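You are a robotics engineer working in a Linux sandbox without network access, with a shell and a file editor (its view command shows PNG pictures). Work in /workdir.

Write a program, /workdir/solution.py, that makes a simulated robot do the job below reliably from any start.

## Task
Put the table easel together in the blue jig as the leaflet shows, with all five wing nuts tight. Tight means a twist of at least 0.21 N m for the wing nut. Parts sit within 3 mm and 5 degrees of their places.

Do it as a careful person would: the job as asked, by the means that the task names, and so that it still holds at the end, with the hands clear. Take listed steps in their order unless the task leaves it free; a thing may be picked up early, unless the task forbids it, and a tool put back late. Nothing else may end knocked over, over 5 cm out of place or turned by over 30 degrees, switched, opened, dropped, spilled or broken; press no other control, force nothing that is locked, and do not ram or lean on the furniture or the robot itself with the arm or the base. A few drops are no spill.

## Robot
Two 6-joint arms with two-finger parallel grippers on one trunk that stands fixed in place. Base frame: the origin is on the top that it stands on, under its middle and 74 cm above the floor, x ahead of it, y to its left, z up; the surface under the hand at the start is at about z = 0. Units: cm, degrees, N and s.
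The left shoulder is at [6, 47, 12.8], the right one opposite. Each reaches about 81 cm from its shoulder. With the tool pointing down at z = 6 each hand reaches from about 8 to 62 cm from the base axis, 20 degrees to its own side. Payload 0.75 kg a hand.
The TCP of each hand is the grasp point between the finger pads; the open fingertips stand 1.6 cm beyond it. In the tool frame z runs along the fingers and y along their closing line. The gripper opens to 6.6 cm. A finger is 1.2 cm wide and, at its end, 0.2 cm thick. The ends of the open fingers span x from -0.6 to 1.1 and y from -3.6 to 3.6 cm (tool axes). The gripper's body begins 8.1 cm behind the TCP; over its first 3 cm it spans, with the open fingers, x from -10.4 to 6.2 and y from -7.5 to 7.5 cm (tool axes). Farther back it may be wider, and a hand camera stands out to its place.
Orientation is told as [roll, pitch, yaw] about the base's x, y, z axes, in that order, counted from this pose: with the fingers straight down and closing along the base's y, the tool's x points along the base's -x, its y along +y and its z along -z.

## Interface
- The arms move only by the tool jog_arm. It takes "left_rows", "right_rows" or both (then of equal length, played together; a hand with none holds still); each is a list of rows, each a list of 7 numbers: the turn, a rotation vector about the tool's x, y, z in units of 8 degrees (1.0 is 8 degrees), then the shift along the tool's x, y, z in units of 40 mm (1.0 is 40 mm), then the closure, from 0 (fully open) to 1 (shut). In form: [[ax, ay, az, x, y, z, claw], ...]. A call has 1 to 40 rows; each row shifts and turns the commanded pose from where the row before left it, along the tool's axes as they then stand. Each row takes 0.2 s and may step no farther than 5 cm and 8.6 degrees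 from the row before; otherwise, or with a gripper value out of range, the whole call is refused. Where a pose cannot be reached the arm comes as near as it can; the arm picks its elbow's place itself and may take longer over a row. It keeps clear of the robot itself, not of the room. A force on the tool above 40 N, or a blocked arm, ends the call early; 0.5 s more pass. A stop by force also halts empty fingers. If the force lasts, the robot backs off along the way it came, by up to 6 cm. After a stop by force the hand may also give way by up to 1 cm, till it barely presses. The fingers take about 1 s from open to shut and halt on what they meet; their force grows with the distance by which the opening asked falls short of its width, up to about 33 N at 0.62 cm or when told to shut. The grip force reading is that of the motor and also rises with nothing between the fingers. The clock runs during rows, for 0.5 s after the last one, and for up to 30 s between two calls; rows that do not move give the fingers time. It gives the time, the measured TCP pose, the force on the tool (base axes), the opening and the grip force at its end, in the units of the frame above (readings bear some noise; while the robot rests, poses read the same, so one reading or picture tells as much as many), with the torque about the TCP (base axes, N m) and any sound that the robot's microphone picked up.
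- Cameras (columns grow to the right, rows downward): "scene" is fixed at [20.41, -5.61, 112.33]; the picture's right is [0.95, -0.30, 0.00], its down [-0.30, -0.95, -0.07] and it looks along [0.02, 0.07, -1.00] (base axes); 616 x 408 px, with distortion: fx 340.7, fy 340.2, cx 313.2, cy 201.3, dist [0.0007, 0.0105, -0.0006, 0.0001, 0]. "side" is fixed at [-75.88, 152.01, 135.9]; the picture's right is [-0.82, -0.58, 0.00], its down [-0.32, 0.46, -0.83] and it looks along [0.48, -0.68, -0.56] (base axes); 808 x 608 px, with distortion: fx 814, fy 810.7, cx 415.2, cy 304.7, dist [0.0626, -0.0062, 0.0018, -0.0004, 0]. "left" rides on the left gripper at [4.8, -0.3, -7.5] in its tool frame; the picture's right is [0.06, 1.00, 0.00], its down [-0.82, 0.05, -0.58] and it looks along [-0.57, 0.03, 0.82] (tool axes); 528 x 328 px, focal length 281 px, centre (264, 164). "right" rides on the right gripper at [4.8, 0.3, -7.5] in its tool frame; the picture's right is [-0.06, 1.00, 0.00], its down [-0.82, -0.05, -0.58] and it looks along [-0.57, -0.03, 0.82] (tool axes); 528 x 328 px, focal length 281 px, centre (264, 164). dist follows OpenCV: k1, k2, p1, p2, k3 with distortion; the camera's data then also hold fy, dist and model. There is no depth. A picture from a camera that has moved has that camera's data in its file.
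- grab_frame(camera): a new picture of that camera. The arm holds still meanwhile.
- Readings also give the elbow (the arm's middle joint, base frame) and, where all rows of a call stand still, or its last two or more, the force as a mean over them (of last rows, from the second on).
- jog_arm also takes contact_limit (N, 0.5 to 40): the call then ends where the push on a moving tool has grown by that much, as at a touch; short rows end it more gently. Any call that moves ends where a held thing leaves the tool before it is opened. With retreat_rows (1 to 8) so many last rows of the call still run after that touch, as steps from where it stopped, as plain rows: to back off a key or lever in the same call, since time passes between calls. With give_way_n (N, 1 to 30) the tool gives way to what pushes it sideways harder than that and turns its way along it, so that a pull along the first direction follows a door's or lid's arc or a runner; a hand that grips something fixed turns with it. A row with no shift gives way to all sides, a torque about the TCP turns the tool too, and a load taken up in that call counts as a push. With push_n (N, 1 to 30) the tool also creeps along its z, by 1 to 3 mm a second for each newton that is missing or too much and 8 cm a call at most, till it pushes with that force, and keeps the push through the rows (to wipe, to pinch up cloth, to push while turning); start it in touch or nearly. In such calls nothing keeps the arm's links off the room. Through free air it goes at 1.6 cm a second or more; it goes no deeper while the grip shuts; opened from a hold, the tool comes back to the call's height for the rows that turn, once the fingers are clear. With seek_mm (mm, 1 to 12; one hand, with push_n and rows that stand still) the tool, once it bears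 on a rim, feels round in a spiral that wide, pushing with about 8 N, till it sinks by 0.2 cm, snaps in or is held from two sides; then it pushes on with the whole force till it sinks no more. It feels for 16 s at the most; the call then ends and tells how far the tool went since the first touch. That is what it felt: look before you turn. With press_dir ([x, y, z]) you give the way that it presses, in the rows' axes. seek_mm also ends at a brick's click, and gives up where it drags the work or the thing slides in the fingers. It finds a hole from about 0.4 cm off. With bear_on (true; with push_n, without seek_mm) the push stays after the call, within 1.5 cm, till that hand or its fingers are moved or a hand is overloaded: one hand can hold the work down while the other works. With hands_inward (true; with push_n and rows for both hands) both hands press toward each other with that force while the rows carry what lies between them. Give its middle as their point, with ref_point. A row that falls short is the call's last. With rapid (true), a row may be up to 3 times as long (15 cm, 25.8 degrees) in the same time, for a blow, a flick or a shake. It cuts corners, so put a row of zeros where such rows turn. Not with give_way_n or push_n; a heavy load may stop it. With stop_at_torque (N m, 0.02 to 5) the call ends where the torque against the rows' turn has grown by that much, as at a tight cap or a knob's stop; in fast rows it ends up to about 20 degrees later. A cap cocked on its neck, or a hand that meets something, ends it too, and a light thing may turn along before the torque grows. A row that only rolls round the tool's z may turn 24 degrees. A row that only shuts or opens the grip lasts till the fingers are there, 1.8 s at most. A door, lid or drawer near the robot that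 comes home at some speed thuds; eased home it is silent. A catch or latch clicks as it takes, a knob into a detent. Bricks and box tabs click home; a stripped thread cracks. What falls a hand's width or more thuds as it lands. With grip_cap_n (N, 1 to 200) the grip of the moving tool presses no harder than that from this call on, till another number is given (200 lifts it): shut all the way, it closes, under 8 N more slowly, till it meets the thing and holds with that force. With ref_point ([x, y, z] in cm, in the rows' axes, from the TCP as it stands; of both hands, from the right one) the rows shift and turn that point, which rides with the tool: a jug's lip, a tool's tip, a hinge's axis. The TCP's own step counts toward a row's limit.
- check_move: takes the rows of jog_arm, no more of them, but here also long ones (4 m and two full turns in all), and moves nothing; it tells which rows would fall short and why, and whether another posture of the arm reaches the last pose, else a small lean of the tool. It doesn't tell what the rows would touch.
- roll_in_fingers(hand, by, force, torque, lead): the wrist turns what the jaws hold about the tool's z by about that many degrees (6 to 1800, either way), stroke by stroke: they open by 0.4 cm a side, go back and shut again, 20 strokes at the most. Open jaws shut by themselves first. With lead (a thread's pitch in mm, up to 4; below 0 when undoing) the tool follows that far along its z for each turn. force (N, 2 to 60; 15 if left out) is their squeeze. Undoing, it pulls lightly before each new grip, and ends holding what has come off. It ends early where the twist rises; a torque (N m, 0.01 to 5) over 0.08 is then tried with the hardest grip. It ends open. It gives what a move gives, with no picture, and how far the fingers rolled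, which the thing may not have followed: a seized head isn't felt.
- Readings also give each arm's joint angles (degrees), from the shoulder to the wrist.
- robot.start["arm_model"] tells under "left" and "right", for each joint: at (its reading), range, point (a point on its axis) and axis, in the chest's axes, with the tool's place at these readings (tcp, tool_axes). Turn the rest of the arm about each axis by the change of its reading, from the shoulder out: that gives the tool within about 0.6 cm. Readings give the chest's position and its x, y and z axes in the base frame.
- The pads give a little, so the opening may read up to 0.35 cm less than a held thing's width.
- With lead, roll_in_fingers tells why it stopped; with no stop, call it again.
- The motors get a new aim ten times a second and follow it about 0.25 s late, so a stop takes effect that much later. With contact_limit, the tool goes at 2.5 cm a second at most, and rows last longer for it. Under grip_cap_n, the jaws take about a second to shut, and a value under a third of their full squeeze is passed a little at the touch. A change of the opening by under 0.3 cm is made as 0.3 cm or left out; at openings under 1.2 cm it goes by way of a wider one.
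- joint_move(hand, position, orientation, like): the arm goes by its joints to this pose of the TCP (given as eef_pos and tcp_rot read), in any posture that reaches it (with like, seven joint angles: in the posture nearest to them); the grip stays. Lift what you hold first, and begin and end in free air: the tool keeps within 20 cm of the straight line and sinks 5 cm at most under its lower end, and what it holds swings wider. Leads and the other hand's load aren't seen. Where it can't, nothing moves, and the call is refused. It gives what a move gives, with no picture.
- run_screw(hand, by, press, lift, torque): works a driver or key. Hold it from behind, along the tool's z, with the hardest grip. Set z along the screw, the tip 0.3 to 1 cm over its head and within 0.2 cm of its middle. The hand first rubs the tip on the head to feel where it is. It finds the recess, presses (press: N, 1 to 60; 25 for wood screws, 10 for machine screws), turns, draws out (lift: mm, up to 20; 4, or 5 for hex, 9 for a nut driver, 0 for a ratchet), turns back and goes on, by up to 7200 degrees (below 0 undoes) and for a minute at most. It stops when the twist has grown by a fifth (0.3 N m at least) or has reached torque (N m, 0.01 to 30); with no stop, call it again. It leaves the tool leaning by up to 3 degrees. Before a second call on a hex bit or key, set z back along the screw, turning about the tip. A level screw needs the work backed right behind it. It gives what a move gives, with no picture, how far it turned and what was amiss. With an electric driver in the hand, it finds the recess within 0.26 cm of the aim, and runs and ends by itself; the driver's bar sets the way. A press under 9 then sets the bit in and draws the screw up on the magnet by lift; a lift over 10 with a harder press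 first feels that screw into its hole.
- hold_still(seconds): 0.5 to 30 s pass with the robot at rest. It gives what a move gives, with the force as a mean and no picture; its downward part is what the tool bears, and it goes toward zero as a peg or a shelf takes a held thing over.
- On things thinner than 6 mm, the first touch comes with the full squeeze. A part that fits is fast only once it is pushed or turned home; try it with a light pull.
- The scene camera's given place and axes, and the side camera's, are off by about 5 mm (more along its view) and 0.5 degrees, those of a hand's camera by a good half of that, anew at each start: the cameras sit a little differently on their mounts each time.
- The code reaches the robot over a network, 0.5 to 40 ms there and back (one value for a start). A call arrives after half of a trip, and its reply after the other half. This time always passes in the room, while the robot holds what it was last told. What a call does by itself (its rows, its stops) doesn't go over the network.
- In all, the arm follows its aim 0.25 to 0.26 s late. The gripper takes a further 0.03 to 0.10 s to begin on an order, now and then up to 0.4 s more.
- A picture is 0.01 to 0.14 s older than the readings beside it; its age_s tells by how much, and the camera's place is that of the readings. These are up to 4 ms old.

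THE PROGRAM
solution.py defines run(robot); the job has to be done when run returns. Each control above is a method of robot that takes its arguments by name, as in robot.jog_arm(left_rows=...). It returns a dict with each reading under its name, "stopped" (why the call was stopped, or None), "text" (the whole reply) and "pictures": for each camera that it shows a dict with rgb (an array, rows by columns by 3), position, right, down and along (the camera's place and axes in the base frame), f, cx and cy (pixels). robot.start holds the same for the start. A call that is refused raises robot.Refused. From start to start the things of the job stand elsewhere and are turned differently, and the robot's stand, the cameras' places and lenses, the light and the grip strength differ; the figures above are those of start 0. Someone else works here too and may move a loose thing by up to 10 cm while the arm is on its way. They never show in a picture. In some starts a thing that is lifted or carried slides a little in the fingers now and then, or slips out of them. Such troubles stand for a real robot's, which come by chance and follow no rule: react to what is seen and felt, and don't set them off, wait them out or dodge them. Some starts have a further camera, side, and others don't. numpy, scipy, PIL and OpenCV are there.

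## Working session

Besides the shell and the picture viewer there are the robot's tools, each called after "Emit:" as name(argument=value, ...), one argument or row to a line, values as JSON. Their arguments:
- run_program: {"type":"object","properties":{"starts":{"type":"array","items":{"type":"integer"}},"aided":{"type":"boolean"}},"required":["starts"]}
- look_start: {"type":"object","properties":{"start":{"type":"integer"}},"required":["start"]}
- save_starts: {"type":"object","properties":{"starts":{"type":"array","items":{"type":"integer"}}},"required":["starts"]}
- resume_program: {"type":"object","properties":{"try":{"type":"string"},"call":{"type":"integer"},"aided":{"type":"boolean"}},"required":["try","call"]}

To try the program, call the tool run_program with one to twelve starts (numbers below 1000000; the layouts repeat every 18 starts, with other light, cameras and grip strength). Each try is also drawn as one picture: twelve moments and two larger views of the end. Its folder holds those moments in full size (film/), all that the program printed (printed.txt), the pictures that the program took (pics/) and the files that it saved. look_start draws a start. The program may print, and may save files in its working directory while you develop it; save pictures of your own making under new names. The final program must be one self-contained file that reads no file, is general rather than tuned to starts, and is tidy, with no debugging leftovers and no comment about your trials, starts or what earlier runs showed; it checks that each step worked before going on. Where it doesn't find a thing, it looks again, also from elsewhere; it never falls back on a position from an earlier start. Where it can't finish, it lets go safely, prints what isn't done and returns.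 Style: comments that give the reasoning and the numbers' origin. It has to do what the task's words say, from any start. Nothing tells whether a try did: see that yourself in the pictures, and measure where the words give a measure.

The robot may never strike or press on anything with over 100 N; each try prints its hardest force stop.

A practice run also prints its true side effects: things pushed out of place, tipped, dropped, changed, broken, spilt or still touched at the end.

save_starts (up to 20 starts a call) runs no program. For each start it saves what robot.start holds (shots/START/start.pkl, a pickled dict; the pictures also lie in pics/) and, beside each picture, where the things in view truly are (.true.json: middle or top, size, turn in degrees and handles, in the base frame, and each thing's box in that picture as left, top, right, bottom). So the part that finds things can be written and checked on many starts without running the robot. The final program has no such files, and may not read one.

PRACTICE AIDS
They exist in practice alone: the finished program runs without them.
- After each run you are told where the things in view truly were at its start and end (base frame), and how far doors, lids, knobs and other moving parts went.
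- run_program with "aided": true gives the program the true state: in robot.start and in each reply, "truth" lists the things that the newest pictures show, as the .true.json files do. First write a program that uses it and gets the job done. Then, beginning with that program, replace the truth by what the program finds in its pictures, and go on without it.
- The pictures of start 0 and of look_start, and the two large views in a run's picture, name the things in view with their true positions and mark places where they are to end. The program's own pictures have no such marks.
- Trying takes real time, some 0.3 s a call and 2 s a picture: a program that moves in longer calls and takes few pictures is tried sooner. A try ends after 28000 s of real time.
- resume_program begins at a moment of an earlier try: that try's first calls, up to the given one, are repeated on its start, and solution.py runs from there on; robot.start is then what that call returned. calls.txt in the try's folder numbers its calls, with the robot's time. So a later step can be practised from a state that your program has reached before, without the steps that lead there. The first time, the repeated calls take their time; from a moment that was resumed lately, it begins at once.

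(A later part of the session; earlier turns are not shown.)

```bash
cd /workdir; cat src/10_space.py src/40_arm.py
```

```text
from copy import copy
from dataclasses import dataclass, replace
from itertools import cycle, product

import cv2
import numpy as np
from scipy.optimize import least_squares
from scipy.spatial import ConvexHull

# ------------------------------------------------------------------ poses
# A pose is a 4 x 4 matrix; lengths are in cm, angles in radians.

X, Y, Z = np.eye(3)
DEG = np.pi / 180


def turn(v):
    """The rotation matrix of a rotation vector."""
    return cv2.Rodrigues(np.asarray(v, float))[0]


def about(axis, angle):
    """The rotation matrix about axis 0, 1 or 2 for an angle; or a stack of them, for an array of angles."""
    R, i, j = np.zeros(np.shape(angle) + (3, 3)), (axis + 1) % 3, (axis + 2) % 3
    R[..., axis, axis] = 1
    R[..., i, i] = R[..., j, j] = np.cos(angle)
    R[..., j, i], R[..., i, j] = np.sin(angle), -np.sin(angle)
    return R


def turn_of(R):
    """The rotation vector of a rotation matrix."""
    v = np.array([R[2, 1] - R[1, 2], R[0, 2] - R[2, 0], R[1, 0] - R[0, 1]]) / 2
    cos = (np.trace(R[:3, :3]) - 1) / 2
    if cos < -0.9:
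        return cv2.Rodrigues(np.ascontiguousarray(R[:3, :3]))[0].ravel()
    return v / np.sinc(np.arctan2(norm(v), cos) / np.pi)


def norm(v):
    return np.linalg.norm(v, axis=-1)


def unit(v):
    return v / (norm(v)[..., None] + 1e-12)


def pose(p=(0, 0, 0), R=np.eye(3)):
    T = np.zeros(np.shape(p)[:-1] + (4, 4))
    T[..., :3, :3], T[..., :3, 3], T[..., 3, 3] = R, p, 1
    return T


def level(x, y, z, yaw=0.0):
    return pose((x, y, z), turn(Z * yaw))


def inv(T):
    return pose(-T[:3, :3].T @ T[:3, 3], T[:3, :3].T)


def app(T, points):
    """The points as placed by a pose, or by each of a stack of poses."""
    return np.asarray(points) @ np.swapaxes(T[..., :3, :3], -1, -2) + (T[:3, 3] if T.ndim == 2 else T[:, None, :3, 3])


def moved(T, step, pivot=None):
    """T shifted by step[:3] and turned by step[3:] about a pivot (its origin if none)."""
    pivot = T[:3, 3] if pivot is None else pivot
    R = turn(step[3:]) if len(step) > 3 else np.eye(3)
    return pose(R @ (T[:3, 3] - pivot) + pivot + step[:3], R @ T[:3, :3])


def raised(T, height):
    return pose(Z * height) @ T


def gap(A, B):
    """The step that moved() needs to take pose B to pose A."""
    return np.r_[A[:3, 3] - B[:3, 3], turn_of(A[:3, :3] @ B[:3, :3].T)]


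def heading(v):
    return np.arctan2(v[..., 1], v[..., 0])


def tilt(T):
    """The angle in degrees between a pose's z axis and the vertical."""
    return np.arccos(np.clip(T[2, 2], -1, 1)) / DEG


# ------------------------------------------------------------------ kinematics
# Link lengths and joint ranges are those of robot.start["arm_model"]. Joint
# angles are counted alike on both arms here, the elbow's from square. The
# functions also take stacks of postures or poses, which the planning needs.

DOWN = np.diag([-1.0, 1.0, -1.0])        # the tool's axes at roll, pitch, yaw = 0
FLANGE = turn(Y * -90 * DEG) @ DOWN
SHOULDER = {"left": np.array([6, 47, 12.8]), "right": np.array([6, -47, 12.8])}
UPPER_ARM, FOREARM, HAND = np.array([6.0, 0, 30]), 30.0, 19.975
LOWEST = np.array([-175, -104, -65, -120, 12, -175]) * DEG
HIGHEST = np.array([175, 70, 88, 120, 126, 175]) * DEG


def elbow_of(side, q):
    return SHOULDER[side] + about(2, q[..., 0]) @ about(1, q[..., 1]) @ UPPER_ARM


def tool_of(side, q):
    fore = about(2, q[..., 0]) @ about(1, q[..., 1] + q[..., 2])
    hand = fore @ about(0, q[..., 3]) @ about(1, q[..., 4]) @ about(0, q[..., 5])
    return pose(elbow_of(side, q) + fore[..., 0] * FOREARM + hand[..., 0] * HAND, hand @ FLANGE)


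def joints_of(side, T):
    """Joint angles, elbow up. Out of reach the elbow comes out straight, beyond its range."""
    hand = T[..., :3, :3] @ FLANGE.T
    wrist = T[..., :3, 3] - hand[..., 0] * HAND - SHOULDER[side]
    upper = norm(UPPER_ARM)
    bend = np.arccos(np.clip((norm(wrist) ** 2 - upper ** 2 - FOREARM ** 2) / (2 * upper * FOREARM), -1, 1))
    rise = np.arctan2(wrist[..., 2], norm(wrist[..., :2])) + np.arctan2(FOREARM * np.sin(bend), upper + FOREARM * np.cos(bend))
    shoulder = np.arctan2(UPPER_ARM[2], UPPER_ARM[0]) - rise
    M = np.moveaxis(about(1, rise - bend) @ about(2, -heading(wrist)) @ hand, (-2, -1), (0, 1))
    return np.stack([heading(wrist), shoulder, bend - rise - shoulder, np.arctan2(M[1, 0], -M[2, 0]),
                     np.arccos(np.clip(M[0, 0], -1, 1)), np.arctan2(M[0, 1], M[0, 2])], -1)


def hanging(yaw, lean=(0, 0, 0)):
    """Tool axes with the fingers down and the camera looking toward yaw, then leant by a rotation vector."""
    return turn(lean) @ turn(Z * yaw) @ DOWN


# ------------------------------------------------------------------ arms

# What must stay clear, in the tool frame: the gripper's body as the task gives
# it, with 1 cm more for the camera block on its -x side, and the wrist behind it.
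BODY = np.vstack([np.vstack([corners, Solid(corners, BLACK, 2.5).edges[:, :3]])
                  for corners in (box((-11.4, 6.2), (-3, 3), (-8.1, -13)), box((-4, 4), (-7.5, 7.5), (-8.1, -13)),
                                  box((-4.5, 4.5), (-4.5, 4.5), (-13, -24)))])


def hand_points(opening):
    return np.vstack([BODY, both_fingers(BLADE + MID_BLADE, opening)])


class Trouble(Exception):
    """A step did not work; whoever catches this looks again or gives up."""


class Unreachable(Trouble):
    """The arm has no posture for what was asked; nothing has moved."""


class Room:
    """The free space. The bench's corner and the leaflet lie at fixed distances from where the jig was set out."""

    def __init__(self, things):
        self.jig = np.array([25.0, 0])     # the tightest case, until the jig has been seen
        self.things, self.charted, self.chart = things, None, None

    @property
    def relief(self):
        state = [thing.T.tobytes() for thing in self.things()]
        if state != self.charted:
            self.charted, self.chart = state, Relief(self.things())
        return self.chart

    def open_at(self, points):
        """Which points are clear of the walls, the slanting leaflet, the arms' feet and the camera's pole."""
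        x, y, z = np.moveaxis(points, -1, 0)
        jig_x, jig_y = self.jig
        behind = np.where(abs(y - jig_y) < 32, jig_x + 18.5 + 0.5 * z, jig_x + 39)
        return (y > jig_y - 55.5) & (x < behind) & (np.hypot(x, y) > 6.5 - 2.3 * ramp(z, 7, 10)) & (np.hypot(x - 6, abs(y) - 47) > 7.5)

    def on_table(self, points):
        """Which points lie over open table; the floor beyond its edges is as warm in colour as wood."""
        return self.open_at(points) & (points[..., 0] > 3) & (points[..., 1] < self.jig[1] + 60)

    def spares_arm(self, side, q, opening, margin=0.0):
        """Whether a posture keeps the elbow off the side wall, and the hand off the arm's own foot.

        Near its foot an arm leans back; its elbow is about 5 cm thick. The room
        that the robot keeps round the five-sided foot was measured with check_move."""
        points = app(tool_of(side, q), hand_points(opening))
        out, z = points[..., :2] - SHOULDER[side][:2], points[..., 2]
        foot = np.interp(z, (8, 11, 15.5, 18), (12, 8, 8, 0)) - 0.6 * np.cos(5 * heading(out)) * (z < 11)
        return (elbow_of(side, q)[..., 1] > self.jig[1] - 50.6 + margin) & (norm(out) > foot + margin).all(-1)


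class Arm:
    """One arm. Poses given to it and by it are true poses, corrected by its calibration."""

    def __init__(self, robot, side, room):
        self.robot, self.side, self.room = robot, side, room
        self.offsets, self.shift = np.zeros(6), np.zeros(3)   # of the joints' zeros, and of the arm's foot
        self.take(robot.start)
        self.aim = self.read
        self.given_mount = self.mount = inv(self.read) @ View(robot.start["pictures"][side], self.opening).read
        self.gape = min(self.opening, OPEN)       # the opening that is asked for
        self.cast = None                          # how red this arm's camera shows grey
        self.whims = cycle(np.array([0, 20, -20]) * DEG)     # so that a second look is taken from elsewhere
        self.pressed = 0.0                        # how far the last descent's aim went on after the touch

    def take(self, reply):
        roll, pitch, yaw = np.array(reply[self.side + "_tcp_rot"]) * DEG
        self.read = pose(reply[self.side + "_eef_pos"], turn(Z * yaw) @ turn(Y * pitch) @ turn(X * roll) @ DOWN)
        self.opening = reply[self.side + "_opening"]
        self.force, self.torque = np.array(reply[self.side + "_force"]), np.array(reply[self.side + "_ft_torque"])

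    def as_true(self, T):
        return pose(self.shift) @ tool_of(self.side, joints_of(self.side, T) + self.offsets)

    def as_read(self, T):
        return tool_of(self.side, self.joints(T))

    def joints(self, T):
        return joints_of(self.side, pose(-self.shift) @ T) - self.offsets

    @property
    def T(self):
        return self.as_true(self.read)

    def strain(self, poses, opening, margin=5):
        """How awkward each of a stack of poses is: near the joints' ends, or with the gripper's body near the ground.

        It is infinite where the arm cannot go, keeping margin degrees from those ends."""
        q = self.joints(poses)
        play = np.minimum(q - LOWEST, HIGHEST - q) / DEG
        strain, k = np.full(len(poses), np.inf), np.flatnonzero((play > margin).all(1) & (poses[:, 2, 2] < -np.cos(57 * DEG)))
        k = k[self.room.open_at(app(poses[k], hand_points(opening))).all(1)]
        k = k[self.room.spares_arm(self.side, q[k], opening, 0.2)]
        headroom = self.room.relief.headroom(app(poses[k], BODY), 1)
        strain[k] = np.where(headroom > 0.7, 2 * (ramp(-play[k], -25, 0) ** 2).sum(1) + ramp(-headroom, -2.2, -0.7), np.inf)
        return strain

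    def reaches(self, T, opening, margin=5):
        return self.strain(T[None], opening, margin)[0] < np.inf

    # -------------------------------------------------------------- moving

    def rows(self, aims):
        """Rows that take the tool through these aims, which are poses as read. A row may be 5 cm and 8.6 degrees long."""
        rows = []
        for aim in aims:
            start, whole = self.aim, gap(aim, self.aim)
            count = int(max(norm(whole[:3]) / 4.8, norm(whole[3:]) / DEG / 8.4)) + 1
            for k in range(count):
                reached = moved(start, whole * (k + 1) / count)
                step, self.aim = inv(self.aim) @ reached, reached
                rows.append([*map(float, np.r_[turn_of(step) / DEG / 8, step[:3, 3] / 4, 1 - self.gape / OPEN])])
        return rows

    def play(self, rows, **options):
        """Gives why the arm stopped early, or None."""
        for first in range(0, len(rows), 40):
            try:
                reply = self.robot.jog_arm(**{self.side + "_rows": rows[first:first + 40]}, **options)
            except self.robot.Refused as refusal:
                raise Trouble(f"the {self.side} arm refused a move: {refusal}")
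            self.take(reply)
            stopped = reply["stopped"] or ("out of reach" if "out of reach" in reply["text"] else None)
            if stopped:
                self.aim = self.read     # a stop drops the command
                return stopped
        return None

    def gripping(self, opening):
        """A row that only works the fingers."""
        self.gape = opening
        return [[0, 0, 0, 0, 0, 0, float(1 - opening / OPEN)]]

    def rolling(self, angle, per_row=23 * DEG):
        """Rows that only roll the wrist, to this angle of its joint."""
        by = angle - joints_of(self.side, self.aim)[5]
        count = int(abs(by) / per_row) + 1
        self.aim = self.aim @ pose(R=turn(Z * by))
        return [[0, 0, float(by / count / DEG / 8), 0, 0, 0, float(1 - self.gape / OPEN)]] * count

    def follow(self, aims):
        stopped = self.play(self.rows(aims) + self.gripping(self.gape))
        # Falling a little short does no harm, since every next step starts from the readings.
        if stopped and (stopped != "out of reach" or norm(gap(aims[-1], self.read) * (1, 1, 1, 15, 15, 15)) > 3):
            raise Trouble(f"the {self.side} arm was stopped: {stopped}")

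    def way(self, start, end, step):
        """Aims from start to end: the place goes straight, the axes as the joints take them, so no joint wraps."""
        q0, q1 = joints_of(self.side, start), joints_of(self.side, end)
        fine = np.linspace(0, 1, 25)
        axes = [tool_of(self.side, q0 + s * (q1 - q0))[:3, :3] for s in fine]
        swing = max(norm(turn_of(a.T @ b)) for a, b in zip(axes, axes[1:])) * 24 / DEG
        n = int(np.ceil(max(norm(end[:3, 3] - start[:3, 3]) / step, swing / 7.5, 1)))
        # Half steps at both ends ease the start and the stop.
        shares = (np.arange(n) + 0.5) / n if n > 2 else np.arange(1, n) / n
        return [pose(start[:3, 3] + s * (end[:3, 3] - start[:3, 3]), tool_of(self.side, q0 + s * (q1 - q0))[:3, :3])
                for s in shares] + [end]

    def eased(self, T):
        """The pose as read, shifted level along the arm until the arm can take it."""
        wrist = T[:3, 3] - T[:3, 2] * HAND - SHOULDER[self.side]
        out = unit(wrist * (1, 1, 0))
        T = moved(T, -out * max(0, norm(wrist[:2]) - np.sqrt(max(0, 59.9 ** 2 - wrist[2] ** 2))))
        for _ in range(80):
            q = joints_of(self.side, T)
            if q[2] < HIGHEST[2] - DEG and self.room.spares_arm(self.side, q, max(self.gape, self.opening)):
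                break
            T = moved(T, out * 0.2)
        return T

    def course(self, poses, step):
        """The aims that lead through these poses."""
        aims = [self.eased(self.as_read(poses[0]))]
        for before, T in zip(poses, poses[1:]):
            if not np.allclose(before, T):
                aims += map(self.eased, self.way(aims[-1], self.eased(self.as_read(T)), step))
        return aims

    def faults(self, route, points):
        """At how many of a route's aims a joint would pass its range, or these points of the tool would touch."""
        aims = np.array(self.course(route, 3))
        q, swept = joints_of(self.side, aims), app(self.as_true(aims), points)
        return (3 * ((q < LOWEST) | (q > HIGHEST)).any(1).sum() + (~self.room.open_at(swept).all(1)).sum()
                + (self.room.relief.headroom(swept, 1) < 1.2).sum())

    def travel(self, T, height, load=np.zeros((0, 3)), step=3.5):
        """Up to at least this height, across, and down to T. load lists points of what the tool carries.

        Where the direct way would touch something, the tool goes higher, or does its turning over open ground."""
        here, points = self.as_true(self.aim), np.vstack([hand_points(self.gape), load])
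        best = np.inf, None
        for yard, lift in ((0, 0), (0, 3), (18, 0), (33, 0), (18, 4), (33, 4), (0, 7)):
            start, end = (raised(P, max(0, height + lift - P[2, 3])) for P in (here, T))
            over = self.room.jig[0] - 3, np.sign(SHOULDER[self.side][1]) * yard, max(start[2, 3], end[2, 3])
            route = [start, pose(over, start[:3, :3]), pose(over, end[:3, :3]), end] if yard else [start, end]
            best = min(best, (self.faults(route, points), route), key=lambda entry: entry[0])
            if best[0] == 0:
                break
        if best[0]: note("route", faults=int(best[0]), n=len(best[1]), why=why_route(self, best[1], points))
        self.follow(self.course([here, *best[1], T], step))

    def miss(self, T):
        """The step that the tool still has to make to T, by the readings."""
        return gap(self.as_read(T), self.read)

    def nudged(self, step):
        """The aim for a small step from where the tool is. It moves by the same joint angles, so it keeps its lead."""
        change = joints_of(self.side, moved(self.read, step)) - joints_of(self.side, self.read)
        return self.eased(tool_of(self.side, np.clip(joints_of(self.side, self.aim) + change, LOWEST + DEG, HIGHEST - DEG)))

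    def withdraw(self, distance):
        heights = np.linspace(0, distance, int(distance / 0.7) + 2)[1:]
        self.follow([self.nudged(Z * height) for height in heights])

    def correction(self, T):
        """The sideways and turning step toward T, less what is too small for the sticking joints to follow."""
        miss = self.miss(T)
        out = unit((T[:3, 3] - SHOULDER[self.side]) * (1, 1, 0))
        along = out * (miss[:3] @ out)
        parts = (along, 0.02), (miss[:3] * (1, 1, 0) - along, 0.025), (miss[3:5], 0.5 * DEG), (miss[5:], 0.08 * DEG)
        along, across, tip, swing = (part * max(0, 1 - slack / (norm(part) + 1e-9)) for part, slack in parts)
        step = np.r_[along + across, tip, swing]
        return step / max(1, norm(step[:3]) / 1.5, norm(step[3:]) / DEG / 5)

    def sink(self, T, meet=0.0, within=0.1, press=4):
        """Come down onto T, steering until the height meet above it. Gives how far above T the tool ends.

        The soft joints rest millimetres off their aim, but keep that lead while
        they go on one way; so the steps shrink toward the meeting and never go
        back. A touch is told by the upward force passing that of friction by press."""
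        # The arm gives 8 N a cm at 50 cm from its shoulder but 50 N at 20 cm, so there it feels in shorter steps.
        feel = np.clip(0.005 * norm(T[:2, 3] - SHOULDER[self.side][:2]), 0.09, 0.25)
        friction, waits, behind = 4.0, 0, 0.0
        for _ in range(70):
            miss = self.miss(T)
            height = -miss[2]
            if height < 0.05 or behind > 7 * feel or (behind > 0.8 * feel and self.force[2] > friction + press):
                break
            step = self.correction(T) * (0.8 if height > meet + 1 else 0.55 if height > meet - 0.1 else 0)
            down = max(min(0.14, feel), 0.27 * (height - meet - 0.3)) if height > meet - 0.3 else min(feel, height + 0.05)
            if 0 < height - meet < 0.5 and norm(miss[:2]) > within and waits < 4:
                down, waits = 0.03, waits + 1
            self.follow([self.nudged(step - np.r_[0, 0, down, 0, 0, 0])])
            gone = height + self.miss(T)[2]
            behind = max(0, behind + 0.8 * down - gone)
            if gone > 0.6 * down and height > meet + 0.4:
                friction = max(friction, self.force[2])
        self.pressed = behind / 0.8
        return -self.miss(T)[2]

    def grip(self, opening, lift=0.0):
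        """Work the fingers, after raising the aim by lift. A stop by force halts them, so they get a second order."""
        if self.play(self.rows([self.nudged(Z * lift)] if lift else []) + self.gripping(opening)):
            self.play(self.gripping(opening))

    # -------------------------------------------------------------- seeing

    def see(self):
        view = View(self.robot.grab_frame(camera=self.side)["pictures"][self.side], self.opening)
        view.cast = self.cast
        self.settle_view(view)
        return view

    def settle_view(self, view):
        view.place(self.as_true(view.read @ inv(self.given_mount)), self.mount)

    def calibrate_mount(self, views):
        """Find the camera's true place on the hand from the fingers' outline, which all pictures share."""
        fingers = Thing("fingers", np.eye(4), blade_outline())
        for view in views:
            view.T, view.open = self.given_mount, np.ones_like(view.open)
        fit = Fit([(view, fingers) for view in views], [], (0.2, 0.2, 0.2, 0.1, 0.1, 0.1), (24, 20, 14, 10, 6, 4, 3, 2))
        self.mount = inv(fingers.T) @ self.given_mount
        for view in views:
            self.settle_view(view)
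        return fit.score

    def sighting(self, view, jig, fit):
        """What a view with the jig fitted in it says: the joints' angles, the camera's pose in the jig's frame, its weight."""
        lever = np.eye(6)
        lever[:3, 3:] = np.cross(view.T[:3, 3] - jig.middle, np.eye(3))
        # Constant zero errors leave about 0.7 mm and 0.15 degrees of a camera's pose unexplained.
        spread = lever @ np.linalg.inv(fit.information) @ lever.T + np.diag([0.07] * 3 + [0.15 * DEG] * 3) ** 2
        return joints_of(self.side, view.read @ inv(self.given_mount)), inv(jig.T) @ view.T, np.linalg.cholesky(np.linalg.inv(spread)).T

    def calibrate_joints(self, sightings, jig, jig_is_known):
        """Find the joints' zero errors that make all sightings agree, and the jig's place if it is new. Gives their misfit."""
        # The first arm sets the frame; the second one's foot may stand a centimetre or two off in it.
        scale = np.r_[np.array([1, 1, 1, 2.5, 2.5, 2.5]) * DEG,
                      (1.5, 1.5, 0.3, 0, 0, 0) if jig_is_known else (0, 0, 0.3, 5, 5, 0.3)]
        flat = level(*jig.T[:2, 3], 0, heading(jig.T[:3, 0]))

        def unpack(x):
            offsets, shift, (dx, dy, yaw) = np.split(x * scale, (6, 9))
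            return offsets, shift, moved(flat, np.array([dx, dy, 0, 0, 0, yaw]))

        def misfit(x):
            offsets, shift, T = unpack(x)
            return np.concatenate([x] + [weight @ gap(T @ camera, pose(shift) @ tool_of(self.side, q + offsets) @ self.mount)
                                         for q, camera, weight in sightings])

        solution = least_squares(misfit, np.zeros(12), loss="soft_l1", f_scale=2)
        self.offsets, self.shift, jig.T = unpack(solution.x)
        return np.sqrt(np.mean(solution.fun[12:] ** 2))

    def viewpoint(self, point, R, distance, row=100):
        """The tool pose with axes R whose camera sees the point at this distance, mid-picture in this row."""
        sight = app(self.mount, unit(np.array([0, (row - 164) / 281, 1])) * distance)
        return pose(point - R @ sight, R)

    def glance(self, point, distance, yaw, pitch=0, roll=0, row=100, floor=14):
        """Picture a point from the reachable pose nearest to the one wished for (pitch and roll in degrees)."""
        point = np.asarray(point, float)
        sideways = np.cross(unit((point - SHOULDER[self.side]) * (1, 1, 0)), Z)
        changes = sorted(box((0, 1, -1, 2, -2, 3, -3), (0, 1, -1, 2, -2, 3, -3, 4, -4), (0, 1, 2, -1, -2)), key=lambda c: np.dot(c, c))
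        for swing, lean, nearer in changes:
            R = hanging(yaw + swing * 20 * DEG, sideways * lean * 8 * DEG) @ turn(np.array([roll, pitch, 0]) * DEG)
            T = self.viewpoint(point, R, distance * (1 - 0.1 * nearer), row)
            tips = app(T, both_fingers(BLADE, self.gape))
            if self.reaches(T, self.gape) and self.room.relief.headroom(tips, 2) > 1.5:
                self.travel(T, floor)
                return self.see()
        raise Unreachable(f"the {self.side} camera cannot look at {np.round(point)}")

    def bearing(self, point):
        return heading(point - SHOULDER[self.side])
```

```bash
cd /workdir; cat src/50_look.py
```

```text
# ------------------------------------------------------------------ keeping track of things

LONG_PARTS = {"ledge": 1, "head rail": 1, "leg": 2, "mast": 1, "prop": 1}


class Bench:
    """Both arms, and what is known of the things around them."""

    def __init__(self, robot):
        self.jig, self.built, self.loose, self.boards = None, [], [], []
        self.room = Room(self.world)
        self.right, self.left = self.arms = [Arm(robot, side, self.room) for side in ("right", "left")]
        self.busy = set(self.arms)
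        self.last_seen = {}

    def world(self, but=None):
        return [thing for thing in [self.jig] + self.built + self.loose + self.boards if thing and thing is not but]

    def forget(self, thing):
        self.loose = [other for other in self.loose if other is not thing]

    def use(self, arm):
        """Send the other arm out of the way, to a place over its own side of the table."""
        for other in self.busy - {arm}:
            s = np.sign(SHOULDER[other.side][1])
            other.travel(pose((30, s * 36, 24), hanging(-s * 20 * DEG)), 20)
        self.busy = {arm} - {None}
        return arm

    def onlooker(self, point):
        """The arm on a point's side of the table, ready to look; near the middle, the one that is at work."""
        arm = max(self.arms, key=lambda arm: point[1] * np.sign(SHOULDER[arm.side][1]) + 12 * (arm in self.busy))
        self.use(arm).gape = OPEN
        return arm

    # -------------------------------------------------------------- the jig

    def calibrate(self, arm):
        """Look at the jig from six sides, to find the errors of this arm's joints and camera. The right arm comes first."""
        self.use(arm).grip(OPEN)
        known, s = arm is self.left, np.sign(SHOULDER[arm.side][1])
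        arm.offsets, arm.shift = np.zeros(6), np.zeros(3)
        middle = np.array([30, -4, PLATE])
        views = [arm.glance(middle, 36, arm.bearing(middle) + next(arm.whims), row=130)]
        arm.calibrate_mount(views)
        seen = find_jig(views[0])
        fit = Fit([(views[0], seen)], [], (2, 2, 2, 4, 4, 4), (20, 16, 12, 10, 8, 6, 4, 3, 2, 2))
        if fit.score < 0.4:
            raise Trouble(f"the {arm.side} camera does not find the jig")
        sightings = [arm.sighting(views[0], seen, fit)]
        if not known:
            self.jig = Thing("jig", seen.T)
        arm.calibrate_joints(sightings, self.jig, known)
        for x, y, distance, swing, pitch, roll in ((7, 5, 21, -55, 0, 0), (6, -2, 24, 10, -20, 0), (-7, -4, 23, -25, 0, 20),
                                                   (-7, 6, 20, 60, 0, 0), (0, 6, 24, 140, 15, -15)):
            if not known:
                self.room.jig = self.jig.T[:2, 3]
            point = app(self.jig.T, (x, s * y, 2))
            views.append(arm.glance(point, distance, arm.bearing(point) - s * swing * DEG, pitch, roll))
            seen = Thing("jig", self.jig.T)
            fit = Fit([(views[-1], seen)], [], (1, 1, 1, 2, 2, 2), (14, 10, 8, 6, 4, 3, 2, 2))
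            if fit.score > 0.5:
                sightings.append(arm.sighting(views[-1], seen, fit))
                arm.calibrate_joints(sightings, self.jig, known)
        arm.calibrate_mount(views)
        misfit = arm.calibrate_joints(sightings, self.jig, known)
        note("calibrated", n=len(sightings), misfit=misfit, jig=self.jig.T[:2, 3])
        # The misfit is in standard deviations.
        if len(sightings) < 4 or misfit > 2.5:
            raise Trouble(f"the {arm.side} camera's views of the jig do not agree")

    def sight_jig(self, view, others=(), anywhere=False):
        """The rigid step that takes the jig, with all that is built in it, to where this view shows it; None if it does not.

        The step is mostly this posture's share of the calibration error. One too
        large for that means that the jig has slid, and its place is updated."""
        group, rated = [self.jig] + self.built, []
        near, far = ((0.15, 0.15, 0.1, 0.1, 0.1, 0.3), (8, 6, 4, 3, 2, 2)), ((1, 1, 0.1, 0.1, 0.1, 3), (24, 20, 14, 10, 6, 4, 3, 2))
        # A wider search finds false matches more easily, so it has to fit clearly better.
        for handicap, (doubt, radii) in ((0, near), (0.1, far), (0.25, far))[:2 + anywhere]:
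            start = find_jig(view).T @ inv(self.jig.T) if handicap > 0.1 else np.eye(4)
            seen = [Thing(thing.kind, start @ thing.T) for thing in group]
            fit = Fit([(view, thing) for thing in seen], seen + self.loose + self.boards + list(others), doubt, radii)
            rated.append((fit.score * min(1, fit.count / (20 + 300 * handicap)) - handicap, fit.count, seen[0].T))
            if rated[-1][0] > 0.55:
                break
        rating, count, T = max(rated, key=lambda entry: entry[0])
        if rating < 0.55 and not anywhere: note("jig", None, view, r=np.array([r[0] for r in rated]), n=count, moved=gap(T, self.jig.T))
        if rating < 0.3:
            return None
        flat = level(*T[:2, 3], 0, heading(T[:3, 0]))
        if count > 100 and rating > 0.4 and norm(app(flat, self.jig.shape.corners) - self.jig.corners).max() > 0.5:
            slide = flat @ inv(self.jig.T)
            note("JIG SLID", None, view, r=rating, n=count, by=gap(flat, self.jig.T))
            for thing in group:
                thing.T = slide @ thing.T
        return T @ inv(self.jig.T)

    def align(self, views, others=(), anywhere=False):
        """Correct the views' poses by the jig where they show it."""
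        for view in views:
            step = self.sight_jig(view, others, anywhere)
            view.T = view.T if step is None else inv(step) @ view.T

    # -------------------------------------------------------------- from afar

    def overview(self, arm, points, yaws):
        """Far pictures of these points, and the plan of the table round them."""
        self.use(arm).gape = OPEN
        views = [arm.glance((*point, 2), 38, yaw, 12, row=60) for point, yaw in zip(points, yaws)]
        if arm.cast is None:
            # Most of what an overview shows is grey board and grey-green table.
            arm.cast = np.median([np.median(view.tones[view.open, 1]) for view in views])
            for view in views:
                view.cast = arm.cast
        return views, Plan(np.min(points, 0) - 23, np.max(points, 0) + 23, 0.25, self.room)

    def side_view(self, arm):
        s = np.sign(SHOULDER[arm.side][1])
        points = [self.room.jig + (1 + 6 * (-1) ** k, s * (24.5 + 7 * k)) for k in range(4)]
        return self.overview(arm, points, [-s * 90 * DEG] * 4)

    def round_view(self, point):
        arm = self.onlooker(point)
        views, plan = self.overview(arm, [point[:2]] * 3, arm.bearing(point) + np.array([-60, 0, 60]) * DEG + next(arm.whims))
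        if norm(point - self.jig.middle) < 22:
            self.align(views, anywhere=True)
        return views, plan

    def survey(self, arm, board, kinds):
        """Find a board and the parts that lie on an arm's side."""
        views, plan = self.side_view(arm)
        if all(thing.kind != board for thing in self.boards):
            self.boards += filter(None, [find_board(board, plan, views, self.world())])
        self.review(views, plan, kinds)

    def lacking(self, kinds):
        return [kind for kind in kinds if sum(thing.kind == kind for thing in self.built + self.loose) < LONG_PARTS[kind]]

    def review(self, views, plan, kinds=LONG_PARTS):
        """Bring the map up to date: drop what is no longer where it was, and take in what is new."""
        for part in [thing for thing in self.loose if plan.covers(thing.middle) and thing.kind != "washer"]:
            seen = Thing(part.kind, part.T)
            rating = rate_long(seen, views, self.world(part)) if part.kind in LONG_PARTS else 0
            if part.kind in LONG_PARTS: note("still?", part, rating=rating, moved=norm(seen.corners - part.corners).max())
            if rating < 0.4 or norm(seen.corners - part.corners).max() > 1.2:
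                self.forget(part)
        tried = []
        while self.lacking(kinds) and len(tried) < 8:
            places = [(share, place) for share, place in find_oblongs(self.lacking(kinds), plan, views, self.world())
                      if share > 0.3 and all(norm(place[:2, 3] - other[:2, 3]) > 1.5 for other in tried)]
            if not places:
                break
            tried.append(places[0][1])
            note("oblong", None, views[len(tried) % len(views)], share=float(places[0][0]), p=tried[-1][:3, 3], yaw=heading(tried[-1][:3, 0]) / DEG)
            self.identify(tried[-1], self.lacking(kinds))
        self.add_lumps(plan, views)

    def add_lumps(self, plan, views):
        """Warm patches that are neither a known thing nor a rim of one count as lumps."""
        known = [thing for thing in self.built + self.loose if thing.kind in ("nut", "lump")]
        lumps = [lump for lump in find_lumps(plan, views, self.world())
                 if all(norm(lump.middle[:2] - other.middle[:2]) > 2.1 for other in known)]
        if lumps: note("lumps", at=" ".join("%.0f,%.0f,%.0f" % tuple(lump.T[:3, 3]) for lump in lumps))
        self.loose += lumps

    # -------------------------------------------------------------- from near

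    def close_views(self, point, distance, yaw, spread, pitch, row):
        """Two pictures of a point, from either side of yaw; none if the camera cannot get there."""
        arm = self.onlooker(point)
        yaw = arm.bearing(point) if yaw is None else min(
            yaw + np.arange(-2, 3) * np.pi, key=lambda either: abs(either - arm.bearing(point)))
        try:
            views = [arm.glance(point, distance, yaw + s * spread * DEG, pitch, row=row, floor=10) for s in (-1, 1)]
        except Unreachable:
            return []
        for board in self.boards:
            seen = Thing(board.kind, board.T)
            fit = Fit([(view, seen) for view in views], self.world(board), (0.4, 0.4, 0.01, 0.02, 0.02, 1), (10, 8, 6, 4, 3, 2))
            if fit.count > 30 and fit.score > 0.4:
                board.T = seen.T
        return views

    def identify(self, place, kinds):
        """Find out which long part lies on an oblong and which way round, with its length across the pictures."""
        views = self.close_views(place[:3, 3], 24, heading(place[:3, 1]), 25, 5, 90)
        rated = []
        for slack in (1, 10):
            rated += [(rate_long(part, views, self.world(), slack) - slack / 100, part)
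                      for kind in kinds for part in long_guesses(kind, place, self.room.relief) if views]
            rating, part = max(rated, key=lambda entry: entry[0], default=(0, None))
            if rating > 0.7:
                break
        if rating > 0.55:
            self.loose.append(part)
        if views: note("is", part, views[0], p=part.middle, tilt=tilt(part.T), all=" ".join("%s%.2f" % (t.kind[:3], r) for r, t in sorted(rated, key=lambda e: -e[0])[:4]), second=dump(views[1]))

    def examine(self, thing):
        """The wing nut that lies at or near a thing's place, which it replaces in the map; or None."""
        self.forget(thing)
        views = self.close_views(thing.middle, 17, None, 50, -8, 130)
        if not views:
            return None
        plan = Plan(thing.middle[:2] - 7, thing.middle[:2] + 7, 0.25, self.room)
        self.loose = [other for other in self.loose if other.kind != "lump" or norm(other.middle - thing.middle) > 5]
        nut = find_nut(thing.middle, views, self.world())
        self.loose += filter(None, [nut])
        self.add_lumps(plan, views)
        dump(views[1])
        return nut

    def locate_washer(self):
        """Look on its stand or where it last was, then ever farther from there."""
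        for washer in [thing for thing in self.loose if thing.kind == "washer"]:
            self.forget(washer)
        board = next((thing for thing in self.boards if thing.kind == "rail board"), self.jig)
        first = self.last_seen.get("washer", app(board.T, STAND))
        grid = first * (1, 1, 0) + np.array(box(np.arange(-4, 5) * 11, np.arange(-7, 8) * 11, (0,)))
        for point in sorted(grid[self.room.on_table(grid)], key=lambda point: norm(point - first))[:30]:
            point[2] = self.room.relief.under(point, 0.6)
            views = self.close_views(point, 20, None, 40, 0, 100)
            found = [find_washer(view, point, 7, self.world()) for view in views]
            if found: note("washer?", found[0][1], views[0], scores=np.array([f[0] for f in found]), a=found[0][1].middle, b=found[1][1].middle, second=dump(views[1]))
            if found and min(score for score, _ in found) > 0.45 and norm(found[0][1].middle - found[1][1].middle) < 0.8:
                washer = Thing("washer", level(*(found[0][1].T + found[1][1].T)[:3, 3] / 2, heading(board.T[:3, 0])))
                self.loose.append(washer)
                off = (washer.middle - app(board.T, STAND)) * (1, 1, 0)
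                if norm(off) < 1.5 and "washer" not in self.last_seen:
                    # Untouched, it marks its stand's place better than the board's far edges do.
                    board.T, washer.T[2, 3] = moved(board.T, off), STAND[2]
                return washer
        raise Trouble("the washer is nowhere to be seen")

    def locate(self, kind, avoid):
        """A loose part of this kind, the nearest to the jig first but last those at places to avoid."""
        if kind == "washer":
            return self.locate_washer()

        def remoteness(thing):
            # A lump on the jig is most often a rim of what is built there.
            doubtful = thing.kind == "lump" and thing.T[2, 3] > PLATE - 0.1
            return norm(thing.middle - self.jig.middle) + 150 * doubtful + 100 * sum(norm(thing.middle - place) < 2 for place in avoid)

        front = app(self.jig.T, (-14, 0, 0))
        for search in (None, lambda: self.side_view(self.right), lambda: self.round_view(self.jig.middle),
                       lambda: self.round_view(front), lambda: self.side_view(self.left)):
            if search:
                self.review(*search())
            for _ in range(5):
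                parts = [thing for thing in self.loose if thing.kind == kind or (thing.kind, kind) == ("lump", "nut")]
                part = min(parts, key=remoteness, default=None)
                if part is None or (search is None and part.kind == "lump" and part.T[2, 3] > PLATE - 0.1):
                    break
                part = self.examine(part) if kind == "nut" else part
                if part:
                    return part
        raise Trouble(f"no {kind} is to be seen")

    def refit(self, view, part):
        """Correct a loose part's place by a picture from just above it. Gives whether it is there."""
        world, before = self.world(part), part.middle
        if part.kind == "washer":
            score, seen = find_washer(view, part.T[:3, 3], 0.6, world)
            part.T = moved(part.T, (seen.middle - before) * (1, 1, 0))
            note("hover", part, view, score=score, moved=part.middle - before)
            return score > 0.4
        if part.kind == "nut":
            # Its wings are so thin that their edges are told apart only once the silhouette is in place.
            window = Window(view, before, world)
            area, shift = window.match(part.shape, part.T[:3, :3])
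            part.T = moved(part.T, view.point(view.pixel(before + shift @ window.axes), before[2]) - before)
            fit = Fit([(view, part)], world, (0.1, 0.1, 0.01, 0.1, 0.1, 4), (5, 4, 3, 2, 2))
            note("hover", part, view, fit, area=area, moved=part.middle - before)
            return area > 1 and fit.score > 0.3
        fit = Fit([(view, part)], world, (0.5, 0.5, 0.08, 0.4, 0.4, 2), (20, 14, 10, 6, 4, 3, 2, 2))
        note("hover", part, view, fit, marks=fit.marks, moved=part.middle - before)
        return fit.score > 0.45
```

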